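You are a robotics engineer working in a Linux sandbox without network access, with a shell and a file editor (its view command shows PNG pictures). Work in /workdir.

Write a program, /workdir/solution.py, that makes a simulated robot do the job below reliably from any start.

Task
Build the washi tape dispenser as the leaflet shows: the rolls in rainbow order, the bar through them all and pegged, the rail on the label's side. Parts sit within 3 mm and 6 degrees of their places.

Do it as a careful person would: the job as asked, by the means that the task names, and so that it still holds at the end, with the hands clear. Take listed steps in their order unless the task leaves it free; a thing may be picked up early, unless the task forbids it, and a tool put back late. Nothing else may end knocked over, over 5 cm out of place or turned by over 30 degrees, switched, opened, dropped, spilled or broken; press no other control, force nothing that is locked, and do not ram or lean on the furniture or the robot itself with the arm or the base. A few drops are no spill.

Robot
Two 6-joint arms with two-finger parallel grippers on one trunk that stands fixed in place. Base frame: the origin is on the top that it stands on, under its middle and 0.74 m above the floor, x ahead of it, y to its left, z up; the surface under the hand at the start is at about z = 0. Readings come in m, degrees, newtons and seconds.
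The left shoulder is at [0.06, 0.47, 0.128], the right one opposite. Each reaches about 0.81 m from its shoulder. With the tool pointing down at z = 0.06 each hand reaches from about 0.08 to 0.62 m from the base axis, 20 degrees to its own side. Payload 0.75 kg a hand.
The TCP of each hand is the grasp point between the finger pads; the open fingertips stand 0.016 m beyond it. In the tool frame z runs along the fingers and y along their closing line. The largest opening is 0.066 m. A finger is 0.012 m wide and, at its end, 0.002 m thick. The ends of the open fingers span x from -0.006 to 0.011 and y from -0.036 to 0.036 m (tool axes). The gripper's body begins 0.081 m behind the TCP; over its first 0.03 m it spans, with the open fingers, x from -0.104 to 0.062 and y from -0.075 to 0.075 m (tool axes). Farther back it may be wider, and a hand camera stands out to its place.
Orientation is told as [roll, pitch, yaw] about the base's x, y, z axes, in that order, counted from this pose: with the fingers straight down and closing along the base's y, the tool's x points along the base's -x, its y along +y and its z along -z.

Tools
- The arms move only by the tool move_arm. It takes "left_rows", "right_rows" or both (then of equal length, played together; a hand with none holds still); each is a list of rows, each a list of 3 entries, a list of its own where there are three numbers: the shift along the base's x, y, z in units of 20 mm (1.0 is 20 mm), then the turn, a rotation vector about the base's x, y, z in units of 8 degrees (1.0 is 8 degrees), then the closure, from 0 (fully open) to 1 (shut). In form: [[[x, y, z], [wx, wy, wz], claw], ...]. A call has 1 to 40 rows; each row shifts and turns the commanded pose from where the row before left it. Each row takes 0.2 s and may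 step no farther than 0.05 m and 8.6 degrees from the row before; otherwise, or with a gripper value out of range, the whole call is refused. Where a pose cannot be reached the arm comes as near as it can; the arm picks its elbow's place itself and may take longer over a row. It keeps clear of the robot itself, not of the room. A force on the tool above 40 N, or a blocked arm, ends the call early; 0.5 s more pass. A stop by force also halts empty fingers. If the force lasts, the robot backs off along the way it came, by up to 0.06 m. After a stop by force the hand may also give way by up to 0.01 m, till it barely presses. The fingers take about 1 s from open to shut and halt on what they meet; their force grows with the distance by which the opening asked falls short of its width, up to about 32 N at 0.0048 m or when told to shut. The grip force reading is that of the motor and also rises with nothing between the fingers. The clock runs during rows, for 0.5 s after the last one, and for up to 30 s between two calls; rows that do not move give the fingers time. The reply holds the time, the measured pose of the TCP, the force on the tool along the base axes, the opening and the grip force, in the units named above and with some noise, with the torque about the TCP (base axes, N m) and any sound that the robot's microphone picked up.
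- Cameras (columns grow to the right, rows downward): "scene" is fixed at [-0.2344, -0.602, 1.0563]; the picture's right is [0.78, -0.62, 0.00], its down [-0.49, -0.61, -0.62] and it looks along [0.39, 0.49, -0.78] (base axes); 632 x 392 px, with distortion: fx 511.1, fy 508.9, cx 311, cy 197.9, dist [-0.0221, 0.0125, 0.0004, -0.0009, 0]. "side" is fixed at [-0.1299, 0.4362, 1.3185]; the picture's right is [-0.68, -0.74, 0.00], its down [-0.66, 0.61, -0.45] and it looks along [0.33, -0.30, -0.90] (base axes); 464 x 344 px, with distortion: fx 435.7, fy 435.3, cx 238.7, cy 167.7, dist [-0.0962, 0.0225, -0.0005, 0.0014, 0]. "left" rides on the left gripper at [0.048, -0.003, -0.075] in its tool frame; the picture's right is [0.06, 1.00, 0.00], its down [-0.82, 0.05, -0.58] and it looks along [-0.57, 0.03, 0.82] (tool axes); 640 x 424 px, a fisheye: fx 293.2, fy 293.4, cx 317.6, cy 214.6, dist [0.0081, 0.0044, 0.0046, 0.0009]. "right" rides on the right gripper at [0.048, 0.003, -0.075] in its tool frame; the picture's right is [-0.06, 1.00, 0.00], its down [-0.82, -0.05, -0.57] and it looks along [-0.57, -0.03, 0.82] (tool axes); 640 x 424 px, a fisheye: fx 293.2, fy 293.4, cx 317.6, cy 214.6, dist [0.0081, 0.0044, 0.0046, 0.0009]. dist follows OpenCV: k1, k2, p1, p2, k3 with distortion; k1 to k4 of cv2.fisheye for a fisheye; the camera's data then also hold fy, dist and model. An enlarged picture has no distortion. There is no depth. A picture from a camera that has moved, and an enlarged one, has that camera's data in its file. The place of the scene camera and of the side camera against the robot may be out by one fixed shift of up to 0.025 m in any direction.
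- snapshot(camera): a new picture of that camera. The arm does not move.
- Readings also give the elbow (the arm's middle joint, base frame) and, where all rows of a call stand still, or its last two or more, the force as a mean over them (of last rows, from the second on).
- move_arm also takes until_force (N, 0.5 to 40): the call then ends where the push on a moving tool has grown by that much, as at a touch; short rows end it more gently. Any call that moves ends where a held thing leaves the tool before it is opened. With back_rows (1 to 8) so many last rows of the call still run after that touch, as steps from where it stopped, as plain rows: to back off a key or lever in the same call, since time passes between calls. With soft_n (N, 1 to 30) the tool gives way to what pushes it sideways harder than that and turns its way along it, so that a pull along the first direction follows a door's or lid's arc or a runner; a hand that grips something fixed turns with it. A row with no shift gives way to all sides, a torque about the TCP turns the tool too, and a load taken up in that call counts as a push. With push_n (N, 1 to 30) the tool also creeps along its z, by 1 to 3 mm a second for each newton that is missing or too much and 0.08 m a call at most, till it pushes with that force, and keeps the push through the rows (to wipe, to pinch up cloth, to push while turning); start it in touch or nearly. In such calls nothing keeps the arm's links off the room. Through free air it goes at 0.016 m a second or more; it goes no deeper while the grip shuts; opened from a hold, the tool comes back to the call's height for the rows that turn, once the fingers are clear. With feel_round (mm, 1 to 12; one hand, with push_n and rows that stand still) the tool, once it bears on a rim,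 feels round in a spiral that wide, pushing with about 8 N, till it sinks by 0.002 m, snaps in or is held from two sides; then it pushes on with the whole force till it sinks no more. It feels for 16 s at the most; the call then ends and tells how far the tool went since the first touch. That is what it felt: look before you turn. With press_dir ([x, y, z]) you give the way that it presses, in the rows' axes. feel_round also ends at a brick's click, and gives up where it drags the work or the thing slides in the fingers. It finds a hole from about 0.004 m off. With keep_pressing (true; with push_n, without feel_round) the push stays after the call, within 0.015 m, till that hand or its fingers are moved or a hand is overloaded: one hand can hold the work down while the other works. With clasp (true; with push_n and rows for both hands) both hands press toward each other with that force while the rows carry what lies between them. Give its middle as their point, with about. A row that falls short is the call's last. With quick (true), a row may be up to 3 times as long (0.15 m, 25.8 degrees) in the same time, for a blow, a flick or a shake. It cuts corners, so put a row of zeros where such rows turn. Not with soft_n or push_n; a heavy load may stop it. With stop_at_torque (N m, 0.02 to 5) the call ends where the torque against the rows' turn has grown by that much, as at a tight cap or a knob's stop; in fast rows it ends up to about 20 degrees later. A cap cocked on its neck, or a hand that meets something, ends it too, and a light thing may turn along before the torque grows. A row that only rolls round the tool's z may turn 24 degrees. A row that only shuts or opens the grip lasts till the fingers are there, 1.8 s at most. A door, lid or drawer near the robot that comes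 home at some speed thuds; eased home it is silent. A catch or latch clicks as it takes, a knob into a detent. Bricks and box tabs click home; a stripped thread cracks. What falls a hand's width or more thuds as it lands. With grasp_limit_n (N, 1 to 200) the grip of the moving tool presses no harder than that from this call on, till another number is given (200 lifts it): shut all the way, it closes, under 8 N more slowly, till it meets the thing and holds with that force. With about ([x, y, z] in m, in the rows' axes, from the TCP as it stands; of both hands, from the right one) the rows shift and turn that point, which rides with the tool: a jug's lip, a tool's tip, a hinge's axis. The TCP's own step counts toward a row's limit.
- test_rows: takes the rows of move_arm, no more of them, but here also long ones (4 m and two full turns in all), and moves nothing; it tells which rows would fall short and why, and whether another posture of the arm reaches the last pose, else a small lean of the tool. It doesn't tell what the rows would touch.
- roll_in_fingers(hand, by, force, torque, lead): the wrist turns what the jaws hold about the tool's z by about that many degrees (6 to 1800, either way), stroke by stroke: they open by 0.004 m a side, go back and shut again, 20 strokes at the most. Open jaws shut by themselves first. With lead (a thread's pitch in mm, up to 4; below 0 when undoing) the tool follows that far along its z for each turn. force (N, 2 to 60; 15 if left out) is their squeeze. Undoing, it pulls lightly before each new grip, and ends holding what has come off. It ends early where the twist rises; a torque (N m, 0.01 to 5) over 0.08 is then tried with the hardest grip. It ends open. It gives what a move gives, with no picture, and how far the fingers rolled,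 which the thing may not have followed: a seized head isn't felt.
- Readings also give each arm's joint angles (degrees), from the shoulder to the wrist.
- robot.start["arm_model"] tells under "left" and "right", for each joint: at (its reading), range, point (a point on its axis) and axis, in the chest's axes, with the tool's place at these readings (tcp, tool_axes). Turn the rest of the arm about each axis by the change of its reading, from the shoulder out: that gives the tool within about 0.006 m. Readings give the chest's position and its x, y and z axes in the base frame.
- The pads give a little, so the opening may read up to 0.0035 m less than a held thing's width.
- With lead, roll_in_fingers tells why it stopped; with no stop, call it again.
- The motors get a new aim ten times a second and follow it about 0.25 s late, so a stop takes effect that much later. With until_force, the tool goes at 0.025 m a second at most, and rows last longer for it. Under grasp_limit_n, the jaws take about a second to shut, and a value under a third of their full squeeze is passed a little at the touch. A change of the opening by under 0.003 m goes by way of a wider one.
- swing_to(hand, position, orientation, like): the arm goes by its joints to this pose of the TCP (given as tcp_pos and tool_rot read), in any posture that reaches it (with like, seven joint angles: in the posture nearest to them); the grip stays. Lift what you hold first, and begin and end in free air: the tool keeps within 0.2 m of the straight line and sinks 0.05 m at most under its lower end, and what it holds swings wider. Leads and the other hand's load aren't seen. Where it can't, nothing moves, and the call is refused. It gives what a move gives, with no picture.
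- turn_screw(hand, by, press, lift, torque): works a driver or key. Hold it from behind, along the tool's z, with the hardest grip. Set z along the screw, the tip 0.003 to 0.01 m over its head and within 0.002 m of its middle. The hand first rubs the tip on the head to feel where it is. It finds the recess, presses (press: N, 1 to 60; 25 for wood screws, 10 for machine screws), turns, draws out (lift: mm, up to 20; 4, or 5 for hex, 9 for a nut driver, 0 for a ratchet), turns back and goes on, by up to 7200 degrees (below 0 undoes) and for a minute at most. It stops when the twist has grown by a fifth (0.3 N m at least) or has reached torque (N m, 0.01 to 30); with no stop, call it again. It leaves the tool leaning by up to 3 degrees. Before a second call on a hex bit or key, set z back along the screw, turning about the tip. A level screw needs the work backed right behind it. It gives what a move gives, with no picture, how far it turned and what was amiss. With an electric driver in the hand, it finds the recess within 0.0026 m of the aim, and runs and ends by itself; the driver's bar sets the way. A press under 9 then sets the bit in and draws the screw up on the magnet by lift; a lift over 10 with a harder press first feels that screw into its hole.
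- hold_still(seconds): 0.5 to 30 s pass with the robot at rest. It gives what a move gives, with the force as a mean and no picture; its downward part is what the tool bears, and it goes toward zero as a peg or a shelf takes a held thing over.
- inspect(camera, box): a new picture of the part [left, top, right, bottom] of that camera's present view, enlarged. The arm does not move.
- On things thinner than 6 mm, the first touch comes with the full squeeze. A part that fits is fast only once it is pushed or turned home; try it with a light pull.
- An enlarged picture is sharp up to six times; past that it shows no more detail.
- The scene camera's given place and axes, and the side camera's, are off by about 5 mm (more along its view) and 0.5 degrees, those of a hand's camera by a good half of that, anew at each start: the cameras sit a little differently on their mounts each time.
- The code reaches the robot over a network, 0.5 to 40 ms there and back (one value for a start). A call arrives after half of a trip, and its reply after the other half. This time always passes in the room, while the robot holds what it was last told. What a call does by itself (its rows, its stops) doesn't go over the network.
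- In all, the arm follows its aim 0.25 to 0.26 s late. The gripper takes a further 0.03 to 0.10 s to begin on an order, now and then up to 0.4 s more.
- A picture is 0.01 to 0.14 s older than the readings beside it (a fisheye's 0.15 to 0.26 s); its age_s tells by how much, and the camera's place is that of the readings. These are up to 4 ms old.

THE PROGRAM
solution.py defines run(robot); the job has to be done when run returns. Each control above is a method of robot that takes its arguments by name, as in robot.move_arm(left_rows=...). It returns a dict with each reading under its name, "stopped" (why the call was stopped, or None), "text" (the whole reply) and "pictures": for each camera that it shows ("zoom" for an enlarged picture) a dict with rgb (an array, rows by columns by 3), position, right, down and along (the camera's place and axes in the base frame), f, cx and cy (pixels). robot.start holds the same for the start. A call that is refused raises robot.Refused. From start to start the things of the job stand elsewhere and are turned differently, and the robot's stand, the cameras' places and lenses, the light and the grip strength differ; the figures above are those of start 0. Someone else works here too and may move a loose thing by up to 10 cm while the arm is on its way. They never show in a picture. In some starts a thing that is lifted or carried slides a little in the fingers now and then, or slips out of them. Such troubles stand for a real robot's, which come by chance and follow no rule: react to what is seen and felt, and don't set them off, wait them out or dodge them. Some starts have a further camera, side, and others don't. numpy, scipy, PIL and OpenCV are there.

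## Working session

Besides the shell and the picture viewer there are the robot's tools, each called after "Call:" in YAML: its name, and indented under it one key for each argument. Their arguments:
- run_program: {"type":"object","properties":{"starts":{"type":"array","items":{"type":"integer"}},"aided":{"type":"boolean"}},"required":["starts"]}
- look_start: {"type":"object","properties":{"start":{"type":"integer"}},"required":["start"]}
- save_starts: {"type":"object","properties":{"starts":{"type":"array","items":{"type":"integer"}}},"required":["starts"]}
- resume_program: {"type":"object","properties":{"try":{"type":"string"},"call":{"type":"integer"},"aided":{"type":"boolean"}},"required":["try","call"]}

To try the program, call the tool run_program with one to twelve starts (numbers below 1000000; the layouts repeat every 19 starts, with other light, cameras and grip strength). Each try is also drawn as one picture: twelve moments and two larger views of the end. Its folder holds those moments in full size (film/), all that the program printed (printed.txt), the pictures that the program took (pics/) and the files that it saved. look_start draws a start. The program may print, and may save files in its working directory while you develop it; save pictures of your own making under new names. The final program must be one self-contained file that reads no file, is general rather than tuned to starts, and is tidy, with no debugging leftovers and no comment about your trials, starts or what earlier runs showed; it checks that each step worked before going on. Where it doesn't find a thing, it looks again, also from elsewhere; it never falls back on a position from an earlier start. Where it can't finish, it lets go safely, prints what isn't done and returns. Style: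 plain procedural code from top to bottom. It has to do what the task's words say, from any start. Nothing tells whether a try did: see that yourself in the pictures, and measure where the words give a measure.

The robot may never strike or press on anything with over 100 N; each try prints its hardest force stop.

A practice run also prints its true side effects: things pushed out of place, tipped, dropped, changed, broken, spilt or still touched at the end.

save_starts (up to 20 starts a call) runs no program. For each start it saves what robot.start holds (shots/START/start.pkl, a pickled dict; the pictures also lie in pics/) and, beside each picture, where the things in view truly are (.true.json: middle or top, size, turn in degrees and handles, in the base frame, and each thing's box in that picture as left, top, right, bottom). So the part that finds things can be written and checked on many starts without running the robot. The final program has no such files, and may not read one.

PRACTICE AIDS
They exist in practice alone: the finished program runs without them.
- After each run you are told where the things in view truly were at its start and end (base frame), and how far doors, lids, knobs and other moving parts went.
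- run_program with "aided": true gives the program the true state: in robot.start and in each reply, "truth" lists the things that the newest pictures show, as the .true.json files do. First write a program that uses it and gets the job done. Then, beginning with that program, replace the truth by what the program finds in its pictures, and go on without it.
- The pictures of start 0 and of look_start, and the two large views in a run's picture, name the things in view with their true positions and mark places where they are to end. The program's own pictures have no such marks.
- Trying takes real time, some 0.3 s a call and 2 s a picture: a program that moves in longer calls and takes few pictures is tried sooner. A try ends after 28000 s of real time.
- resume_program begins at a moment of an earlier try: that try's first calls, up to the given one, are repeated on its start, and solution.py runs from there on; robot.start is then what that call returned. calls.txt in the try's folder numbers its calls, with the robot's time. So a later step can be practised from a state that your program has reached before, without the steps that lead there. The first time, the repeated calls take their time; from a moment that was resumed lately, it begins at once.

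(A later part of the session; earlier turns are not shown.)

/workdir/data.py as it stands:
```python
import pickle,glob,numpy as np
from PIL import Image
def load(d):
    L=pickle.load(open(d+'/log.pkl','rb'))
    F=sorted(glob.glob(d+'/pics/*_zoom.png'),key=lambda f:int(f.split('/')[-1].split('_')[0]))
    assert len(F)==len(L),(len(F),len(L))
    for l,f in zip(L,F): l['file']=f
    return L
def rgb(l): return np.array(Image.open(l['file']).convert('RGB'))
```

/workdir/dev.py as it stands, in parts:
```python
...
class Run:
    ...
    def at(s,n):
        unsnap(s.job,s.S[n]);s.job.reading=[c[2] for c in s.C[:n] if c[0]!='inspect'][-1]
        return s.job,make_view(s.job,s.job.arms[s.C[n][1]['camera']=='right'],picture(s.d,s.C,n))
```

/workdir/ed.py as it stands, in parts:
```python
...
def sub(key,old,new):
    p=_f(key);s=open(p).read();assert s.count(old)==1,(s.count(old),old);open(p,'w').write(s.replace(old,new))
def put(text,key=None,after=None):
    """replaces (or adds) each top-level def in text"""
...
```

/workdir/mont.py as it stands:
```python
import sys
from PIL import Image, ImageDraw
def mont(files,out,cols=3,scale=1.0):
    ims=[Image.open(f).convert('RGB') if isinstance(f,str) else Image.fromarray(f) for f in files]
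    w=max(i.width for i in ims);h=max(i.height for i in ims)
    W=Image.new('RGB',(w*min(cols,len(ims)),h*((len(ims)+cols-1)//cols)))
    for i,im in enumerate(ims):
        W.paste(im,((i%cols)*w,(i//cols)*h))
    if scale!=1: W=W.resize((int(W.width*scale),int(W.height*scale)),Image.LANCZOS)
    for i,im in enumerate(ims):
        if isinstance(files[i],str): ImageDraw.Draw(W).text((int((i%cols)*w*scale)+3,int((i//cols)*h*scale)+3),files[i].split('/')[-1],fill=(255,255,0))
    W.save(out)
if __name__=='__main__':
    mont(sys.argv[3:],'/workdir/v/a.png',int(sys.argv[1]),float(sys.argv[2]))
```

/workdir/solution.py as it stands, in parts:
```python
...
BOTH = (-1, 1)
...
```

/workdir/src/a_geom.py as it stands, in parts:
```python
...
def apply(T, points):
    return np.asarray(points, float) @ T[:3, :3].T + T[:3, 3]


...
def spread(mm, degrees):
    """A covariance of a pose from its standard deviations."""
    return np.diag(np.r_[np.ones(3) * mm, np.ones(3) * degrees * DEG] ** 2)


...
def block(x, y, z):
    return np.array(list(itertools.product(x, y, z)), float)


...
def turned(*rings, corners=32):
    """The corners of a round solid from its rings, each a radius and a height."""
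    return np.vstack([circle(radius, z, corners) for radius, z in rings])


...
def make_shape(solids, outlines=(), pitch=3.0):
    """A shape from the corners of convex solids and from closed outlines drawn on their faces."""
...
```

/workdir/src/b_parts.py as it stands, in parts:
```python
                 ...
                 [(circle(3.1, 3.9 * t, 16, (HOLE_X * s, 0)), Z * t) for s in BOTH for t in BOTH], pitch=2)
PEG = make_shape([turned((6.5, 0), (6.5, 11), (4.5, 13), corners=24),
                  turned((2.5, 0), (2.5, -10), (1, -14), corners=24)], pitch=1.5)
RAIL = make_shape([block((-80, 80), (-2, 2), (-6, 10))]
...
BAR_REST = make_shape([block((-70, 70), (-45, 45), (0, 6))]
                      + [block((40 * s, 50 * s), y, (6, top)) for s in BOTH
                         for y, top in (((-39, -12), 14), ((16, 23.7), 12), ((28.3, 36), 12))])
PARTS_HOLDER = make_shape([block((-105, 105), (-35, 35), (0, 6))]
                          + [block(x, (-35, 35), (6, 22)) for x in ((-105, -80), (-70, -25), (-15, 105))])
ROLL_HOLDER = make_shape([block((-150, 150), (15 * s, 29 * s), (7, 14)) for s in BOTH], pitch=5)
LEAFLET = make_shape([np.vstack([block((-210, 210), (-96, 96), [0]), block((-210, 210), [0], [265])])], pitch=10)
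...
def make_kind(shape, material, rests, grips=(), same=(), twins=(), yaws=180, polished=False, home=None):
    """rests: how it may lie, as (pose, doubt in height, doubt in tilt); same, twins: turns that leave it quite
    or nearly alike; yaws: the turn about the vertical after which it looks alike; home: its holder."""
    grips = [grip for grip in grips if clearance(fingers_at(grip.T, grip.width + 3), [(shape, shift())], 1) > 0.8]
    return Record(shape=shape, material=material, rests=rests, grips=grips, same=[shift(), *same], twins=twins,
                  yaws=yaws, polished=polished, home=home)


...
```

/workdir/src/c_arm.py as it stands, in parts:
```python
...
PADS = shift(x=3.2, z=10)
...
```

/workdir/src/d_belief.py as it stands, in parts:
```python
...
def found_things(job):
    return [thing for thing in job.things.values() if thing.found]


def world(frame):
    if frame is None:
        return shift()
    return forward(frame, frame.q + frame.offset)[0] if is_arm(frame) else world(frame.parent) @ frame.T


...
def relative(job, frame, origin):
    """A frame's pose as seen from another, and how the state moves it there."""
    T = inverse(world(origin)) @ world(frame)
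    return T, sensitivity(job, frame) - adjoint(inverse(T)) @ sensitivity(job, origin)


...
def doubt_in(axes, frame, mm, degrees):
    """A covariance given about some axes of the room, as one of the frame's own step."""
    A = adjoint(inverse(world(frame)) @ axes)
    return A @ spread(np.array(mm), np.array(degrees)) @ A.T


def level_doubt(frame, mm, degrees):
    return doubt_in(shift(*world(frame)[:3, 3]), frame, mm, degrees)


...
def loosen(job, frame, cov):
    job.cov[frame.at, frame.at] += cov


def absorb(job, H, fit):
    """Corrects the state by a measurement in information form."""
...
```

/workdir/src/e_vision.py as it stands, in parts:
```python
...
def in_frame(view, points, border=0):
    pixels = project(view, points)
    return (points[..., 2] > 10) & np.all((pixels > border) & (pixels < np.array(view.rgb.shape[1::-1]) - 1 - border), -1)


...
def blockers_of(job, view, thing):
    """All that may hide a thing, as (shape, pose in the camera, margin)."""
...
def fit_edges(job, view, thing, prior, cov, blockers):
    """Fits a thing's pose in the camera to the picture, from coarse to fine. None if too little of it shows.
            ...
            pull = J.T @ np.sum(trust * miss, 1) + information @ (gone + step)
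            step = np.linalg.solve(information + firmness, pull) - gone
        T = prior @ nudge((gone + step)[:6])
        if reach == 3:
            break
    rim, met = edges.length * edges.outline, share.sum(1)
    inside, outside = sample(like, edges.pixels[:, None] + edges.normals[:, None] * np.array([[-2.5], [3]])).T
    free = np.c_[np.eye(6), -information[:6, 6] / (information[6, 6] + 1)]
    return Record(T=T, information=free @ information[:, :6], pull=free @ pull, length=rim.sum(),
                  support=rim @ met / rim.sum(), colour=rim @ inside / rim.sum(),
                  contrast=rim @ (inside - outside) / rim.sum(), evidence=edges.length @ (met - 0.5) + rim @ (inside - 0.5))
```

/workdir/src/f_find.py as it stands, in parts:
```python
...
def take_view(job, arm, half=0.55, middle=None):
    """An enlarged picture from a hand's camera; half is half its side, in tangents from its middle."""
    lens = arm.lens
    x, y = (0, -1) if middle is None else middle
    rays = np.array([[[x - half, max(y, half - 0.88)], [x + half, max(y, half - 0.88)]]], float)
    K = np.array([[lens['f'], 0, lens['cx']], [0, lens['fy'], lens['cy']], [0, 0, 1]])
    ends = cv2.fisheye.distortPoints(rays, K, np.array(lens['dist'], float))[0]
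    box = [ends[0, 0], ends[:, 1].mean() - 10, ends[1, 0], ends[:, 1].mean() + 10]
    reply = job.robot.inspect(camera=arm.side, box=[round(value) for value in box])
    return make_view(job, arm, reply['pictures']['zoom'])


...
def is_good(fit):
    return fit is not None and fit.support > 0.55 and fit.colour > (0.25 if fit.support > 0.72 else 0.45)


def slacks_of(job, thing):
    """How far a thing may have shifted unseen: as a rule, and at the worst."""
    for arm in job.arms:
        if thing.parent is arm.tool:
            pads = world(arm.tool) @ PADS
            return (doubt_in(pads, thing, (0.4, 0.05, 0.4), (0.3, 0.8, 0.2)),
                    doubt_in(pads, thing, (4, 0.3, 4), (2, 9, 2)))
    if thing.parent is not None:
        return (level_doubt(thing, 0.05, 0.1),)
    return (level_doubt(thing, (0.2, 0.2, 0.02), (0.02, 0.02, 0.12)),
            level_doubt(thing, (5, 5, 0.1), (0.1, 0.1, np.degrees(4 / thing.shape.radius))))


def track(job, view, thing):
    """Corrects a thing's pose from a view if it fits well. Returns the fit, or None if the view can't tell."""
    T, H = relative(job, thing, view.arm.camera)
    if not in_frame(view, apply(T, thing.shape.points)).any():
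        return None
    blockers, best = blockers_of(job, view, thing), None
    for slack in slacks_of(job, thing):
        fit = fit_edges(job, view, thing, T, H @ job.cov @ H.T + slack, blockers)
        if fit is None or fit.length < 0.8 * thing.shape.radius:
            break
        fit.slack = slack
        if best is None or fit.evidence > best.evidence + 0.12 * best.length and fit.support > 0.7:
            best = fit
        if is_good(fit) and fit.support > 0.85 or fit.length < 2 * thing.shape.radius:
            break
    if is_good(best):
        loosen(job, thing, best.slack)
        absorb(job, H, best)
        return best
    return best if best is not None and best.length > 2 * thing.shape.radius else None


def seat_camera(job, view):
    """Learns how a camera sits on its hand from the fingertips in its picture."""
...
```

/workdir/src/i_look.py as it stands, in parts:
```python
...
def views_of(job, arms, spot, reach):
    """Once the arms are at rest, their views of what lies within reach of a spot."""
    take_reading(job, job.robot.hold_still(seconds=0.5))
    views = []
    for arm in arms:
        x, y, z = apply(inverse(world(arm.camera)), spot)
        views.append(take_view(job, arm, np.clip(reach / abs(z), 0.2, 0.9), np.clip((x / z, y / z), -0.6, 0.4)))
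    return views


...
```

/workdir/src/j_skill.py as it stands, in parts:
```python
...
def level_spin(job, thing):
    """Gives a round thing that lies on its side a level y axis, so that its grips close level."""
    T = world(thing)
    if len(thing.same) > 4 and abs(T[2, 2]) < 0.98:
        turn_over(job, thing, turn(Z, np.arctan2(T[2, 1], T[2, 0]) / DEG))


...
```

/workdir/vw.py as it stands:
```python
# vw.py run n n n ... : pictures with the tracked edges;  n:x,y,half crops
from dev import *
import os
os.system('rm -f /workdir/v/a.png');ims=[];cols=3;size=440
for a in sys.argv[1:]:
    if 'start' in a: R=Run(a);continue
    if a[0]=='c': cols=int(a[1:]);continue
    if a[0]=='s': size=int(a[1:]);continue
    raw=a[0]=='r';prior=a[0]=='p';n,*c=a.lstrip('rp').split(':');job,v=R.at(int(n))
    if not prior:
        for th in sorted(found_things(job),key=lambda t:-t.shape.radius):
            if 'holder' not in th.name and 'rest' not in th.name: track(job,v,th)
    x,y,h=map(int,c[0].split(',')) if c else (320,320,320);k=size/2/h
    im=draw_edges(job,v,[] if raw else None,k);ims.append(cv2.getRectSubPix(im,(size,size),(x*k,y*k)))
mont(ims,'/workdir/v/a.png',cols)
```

```bash
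cd /workdir && cat > /tmp/e.py <<'EOF'
from ed import *
sub('e_',"""    return Record(T=T, information=free @ information[:, :6], pull=free @ pull, length=rim.sum(),
                  support=rim @ met / rim.sum(), colour=rim @ inside / rim.sum(),
                  contrast=rim @ (inside - outside) / rim.sum(), evidence=edges.length @ (met - 0.5) + rim @ (inside - 0.5))""",
"""    return Record(T=T, information=free @ information[:, :6], pull=free @ pull, length=rim.sum(),
                  strain=(gone + step)[:6] @ firmness[:6, :6] @ (gone + step)[:6], support=rim @ met / rim.sum(),
                  colour=rim @ inside / rim.sum(), contrast=rim @ (inside - outside) / rim.sum(),
                  evidence=edges.length @ (met - 0.5) + rim @ (inside - 0.5))""")
sub('f_',"""    rays = np.array([[[x - half, max(y, half - 0.88)], [x + half, max(y, half - 0.88)]]], float)
""","""    y = max(min(y, 0.86 - half), half - 0.88)
    rays = np.array([[[x - half, y], [x + half, y]]], float)
""")
sub('i_',"np.clip((x / z, y / z), -0.6, 0.4)","np.clip((x / z, y / z), -0.6, 0.6)")
put('''
def slacks_of(job, thing):
    """How far a thing may have shifted unseen: as a rule, and at the worst."""
    for arm in job.arms:
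        if thing.parent is arm.tool:
            pads = world(arm.tool) @ PADS
            return [doubt_in(pads, thing, (0.4, 0.05, 0.4), (0.3, 0.8, 0.2)),
                    doubt_in(pads, thing, (4, 0.3, 4), (2, 9, 2))]
    swing = np.degrees(4 / thing.shape.radius)
    if thing.parent is not None:
        return [spread(0.3, 0.1 * swing), spread(3, swing)]
    return [level_doubt(thing, (0.2, 0.2, 0.02), (0.02, 0.02, 0.12)),
            spread(5, swing) if thing.is_part else level_doubt(thing, (5, 5, 0.1), (0.1, 0.1, swing))]


def track(job, view, thing):
    """Corrects a thing's pose from a view if it fits well. Returns the fit, or None if the view can't tell."""
    T, H = relative(job, thing, view.arm.camera)
    if not in_frame(view, apply(T, thing.shape.points)).any():
        return None
    blockers, best = blockers_of(job, view, thing), None
    for slack in slacks_of(job, thing):
        fit = fit_edges(job, view, thing, T, H @ job.cov @ H.T + slack, blockers)
        if fit is None or fit.length < 0.8 * thing.shape.radius:
            break
        fit.slack, strained = slack, (best or fit).strain > 20
        if best is None or fit.evidence > best.evidence + (-0.04 if strained else 0.12) * best.length and fit.support > 0.65:
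            best = fit
        if not strained and (is_good(fit) and fit.support > 0.85 or fit.length < 2 * thing.shape.radius):
            break
    if is_good(best):
        loosen(job, thing, best.slack)
        absorb(job, H, best)
        return best
    return best if best is not None and best.length > 2 * thing.shape.radius else None
''')
sub('b_',"yaws=yaws, polished=polished, home=home)","yaws=yaws, polished=polished, home=home, is_part=len(rests) > 1, is_round=len(same) > 4)")
sub('j_',"len(thing.same) > 4","thing.is_round")
EOF
PYTHONPATH=. python3 /tmp/e.py
cat > t_str.py <<'EOF'
from dev import *
import collections
S=collections.defaultdict(list)
for d in sys.argv[1:]:
    R=Run(d)
    for n in list(R.S)[18:110]:
        job,v=R.at(n)
        for th in sorted(found_things(job),key=lambda t:(t.name!='base',-t.shape.radius)):
            T,H=relative(job,th,v.arm.camera)
            if not in_frame(v,apply(T,th.shape.points)).any(): continue
            f=fit_edges(job,v,th,T,H@job.cov@H.T+slacks_of(job,th)[0],blockers_of(job,v,th))
            if is_good(f) and f.length>.8*th.shape.radius:
                S[th.name.split()[-1],'held' if th.parent in [a.tool for a in job.arms if th.parent is a.tool] else th.parent is not None].append(f.strain);track(job,v,th)
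for k,s in S.items(): print(k,len(s),np.percentile(s,[50,80,90,97,100]))
EOF
export OMP_NUM_THREADS=1; python3 t_str.py 015_start31 015_start28 > /tmp/a & python3 t_str.py 014_start23 015_start35 >/tmp/b; wait; cat /tmp/a /tmp/b
```

```text
('base', False) 99 [ 2.34  4.06  5.8   8.75 10.55]
('rest', False) 41 [5.23 6.02 6.24 7.24 7.54]
('rail', False) 26 [1.99 2.18 2.39 3.14 3.62]
('roll', False) 83 [ 4.26 11.64 17.08 35.36 42.27]
('peg', False) 16 [1.24 3.75 4.93 5.49 5.65]
('holder', False) 38 [ 8.93 20.6  26.19 33.31 36.17]
('bar', False) 15 [2.08 5.11 5.44 5.81 5.99]
('cheek', False) 29 [ 7.88 13.69 14.71 23.01 23.17]
('cheek', 'held') 44 [0.93 2.09 2.69 5.37 6.15]
('cheek', True) 39 [0.67 1.88 2.28 2.91 3.29]
('bar', 'held') 99 [ 0.46  1.27  1.84  2.99 13.45]
('base', False) 108 [ 4.51  6.83  9.35 15.87 32.27]
('holder', False) 37 [ 7.39 16.04 30.69 52.8  60.78]
('cheek', False) 26 [14.42 31.73 39.39 84.83 91.04]
('roll', False) 40 [ 5.64 12.58 17.   32.74 53.33]
('peg', False) 16 [2.43 4.44 6.19 8.29 9.07]
('bar', False) 5 [1.26 3.48 5.55 7.   7.62]
('rest', False) 22 [ 4.06  6.57  8.77  9.79 11.09]
('rail', False) 12 [0.96 1.85 2.05 2.46 2.65]
('cheek', 'held') 49 [ 1.39  2.78  3.31  5.19 21.23]
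('cheek', True) 64 [3.12 4.85 6.   7.46 7.74]
('roll', 'held') 33 [ 0.59  3.08  6.83 39.81 51.67]
('roll', True) 8 [2.74 3.88 4.47 4.52 4.54]
('bar', 'held') 9 [1.17 2.45 3.65 3.97 4.11]
```

```bash
cd /workdir && export OMP_NUM_THREADS=1; RS="015_start31 015_start28 015_start35 015_start36 014_start23 014_start31 014_start28"; (python3 calib.py "parts holder" 420 $RS > /tmp/a; python3 calib.py "bar rest" 420 $RS >> /tmp/a ) & (python3 calib.py "roll holder" 450 $RS > /tmp/b; python3 calib.py peg 330 $RS >> /tmp/b;  python3 calib.py roll 330 $RS >> /tmp/b); wait; cat /tmp/a /tmp/b; grep -n "see roll holder [lr][0-9]*:s" runs/014*/log.txt | head -5
```

```text
34 views; bias px 1.10 [] x-105+0.00(83%); x-80-0.57(69%); x-70+0.10(71%); x-25-0.52(74%); x-15+0.25(66%); x105+0.32(89%); y35-0.27(78%); z0+0.49(91%); z6-0.04(64%); z22-0.39(82%)
14 views; bias px -0.16 [] x40+0.12(72%); x50-0.04(73%); x70-0.00(74%); y-45+0.06(82%); y-39-0.80(78%); y-12-0.11(66%); y16-0.18(76%); y23.7-0.15(83%); y28.3+0.42(85%); y36+0.63(69%); y45+0.10(71%); z0+0.02(92%); z6-0.84(83%); z12+1.48(74%); z14-0.52(68%)
2 views; bias px -0.81 [] x-150-0.00(94%); x150+0.00(0%); y15+0.30(55%); y29+0.07(93%); z7+1.80(87%); z14-1.83(81%)
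21 views; bias px -0.19 [] x1+0.07(63%); x2.5-0.16(90%); x4.5-0.54(88%); x6.5-0.07(83%); z-14+0.00(65%); z-10-0.35(93%); z0+0.16(71%); z11-0.18(93%); z13-0.03(86%)
83 views; bias px 0.14 [] x16+0.11(49%); x21+0.00(81%); z7.5+0.00(70%)
```

```bash
cd /workdir && export OMP_NUM_THREADS=1; grep -n "take_hold.*roll" runs/014*/log.txt | cut -c1-100| head -5; grep "see red roll" runs/014_start23/log.txt | head -4;  python3 vw.py 015_start28 357 015_start36 178 014_start23 $(grep "see red roll" runs/014_start23/log.txt | head -1 | awk '{print $1}') c3 s520
```

```text
runs/014_start23/log.txt:128: 171   212  take_hold right red roll pad[0. 0. 0.] z[-1.   0.   0.3] y[
runs/014_start23/log.txt:167: 212   268  take_hold right red roll pad[0. 0. 0.] z[-1.   0.  -0.3] y[
runs/014_start23/log.txt:210: 262   325  take_hold right red roll pad[0. 0. 0.] z[-1.   0.  -0.3] y[
runs/014_start36/log.txt:132: 178   203  take_hold left red roll pad[0. 0. 0.] z[-0.7  0.   0.7] y[0
runs/014_start36/log.txt:146: 195   233  take_hold right red roll pad[0. 0. 0.] z[ 0.   0.9 -0.5] y[
 170   209  see red roll r167:s0.91 c0.95 L166 d2.8/2.3 l170:s0.93 c0.94 L166 d2.8/1.1
 174   218   see red roll r174:s0.93 c0.93 L106 d1.6/0.3
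 177   221   see red roll r177:s0.89 c0.82 L142 d0.5/0.7
 184   228   see red roll r184:s0.87 c0.79 L142 d0.3/0.2
```

View /workdir/v/a.png

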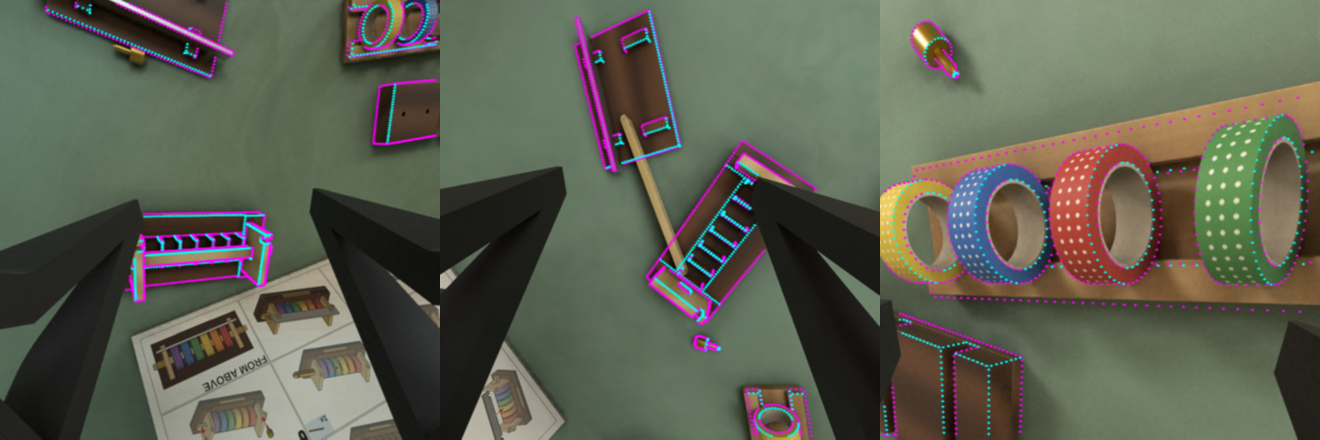

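```bash
cd /workdir && export OMP_NUM_THREADS=1; grep "see red roll" runs/014_start36/log.txt | head -3;  python3 vw.py 014_start23 167 174 014_start36 177 181 c2 s600
```

```text
 177   199  see red roll l174:s0.93 c0.97 L158 d1.5/0.6 l177:s0.93 c0.94 L160 d1.2/0.2
 181   212   see red roll l181:s0.93 c0.95 L150 d0.6/0.3
 184   215   see red roll l184:s0.93 c0.96 L148 d0.3/0.1
```

View /workdir/v/a.png

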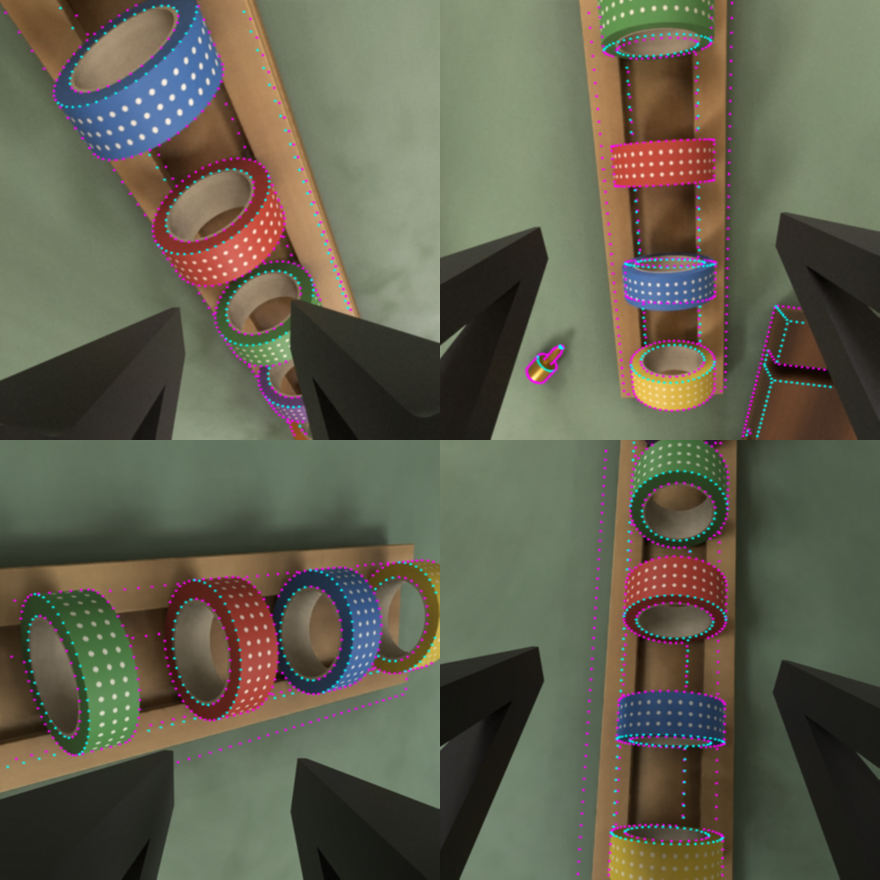

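```bash
cd /workdir && cat > /tmp/e.py <<'EOF'
from ed import *
sub('b_',"ROLL_HOLDER = make_shape([block((-150, 150), (15 * s, 29 * s), (7, 14)) for s in BOTH], pitch=5)",
"""ROLL_HOLDER = make_shape([block((-150, 150), (-30, 30), (0, 8))]
                         + [block((-150, 150), (15 * s, 27 * s), (8, 14)) for s in BOTH],
                         [(block((-150, 150), (-14.9, 14.9), [8])[[0, 1, 3, 2]], Z)], pitch=5)""")
sub('b_',"(((-39, -12), 14), ((16, 23.7), 12), ((28.3, 36), 12))","(((-40, -12), 14), ((15.7, 23.5), 14), ((28.5, 36.5), 14))")
sub('b_',"""[block((40 * s, 50 * s), y, (6, top)) for s in BOTH
                         for y, top in (((-40, -12), 14), ((15.7, 23.5), 14), ((28.5, 36.5), 14))])""","""[block((40 * s, 50 * s), y, (6, 13.8)) for s in BOTH for y in ((-40, -12), (15.7, 23.5), (28.5, 36.5))])""")
sub('b_',"turned((6.5, 0), (6.5, 11), (4.5, 13), corners=24)","turned((6.4, 0), (6.4, 10.8), (4, 13), corners=24)")
sub('b_',"turned((2.5, 0), (2.5, -10), (1, -14), corners=24)","turned((2.35, 0), (2.35, -10.4), (1.1, -14), corners=24)")
EOF
PYTHONPATH=. python3 /tmp/e.py; cat t_sur.py
```

```text
from dev import *
for d in sys.argv[1:]:
    job,V=survey_job(d);t0=time.time();o=[]
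    for v in V[16:20:2]: take_reading(job,v.reading);o.append(seat_camera(job,v))
    S=V[:16];find_leaflet(job,S);print(d,o)
    for th in job.things.values():
        t1=time.time()
        if not th.found: find(job,S,th)
        th.time=time.time()-t1
    for th in job.things.values():
        t,e=truth_of(job.truth.values(),th);T=world(th)
        print(' ',th.name,*(['NOT FOUND'] if not th.found else [e.round(0),'yaw %.0f'%(wrap(np.arctan2(T[1,0],T[0,0])-t['yaw']*DEG)/DEG) if t.get('tilt',0)==0 else 'tilt %.0f/%.0f'%(np.arccos(T[2,2])/DEG,t['tilt'])] if t else [T[:3,3]]),end=';')
    find_leaflet(job,S);print('\n  leaflet',job.fixtures['leaflet'][1][:2,3],[t['centre'] for t in job.truth.values() if t['name']=='leaflet'],[a.offset/DEG for a in job.arms],round(time.time()-t0))
    ims=[]
    for v in S[:12]: recall(job,v);ims.append(draw_edges(job,v)[:420])
    mont(ims,'v/a.png',3,.8)
```

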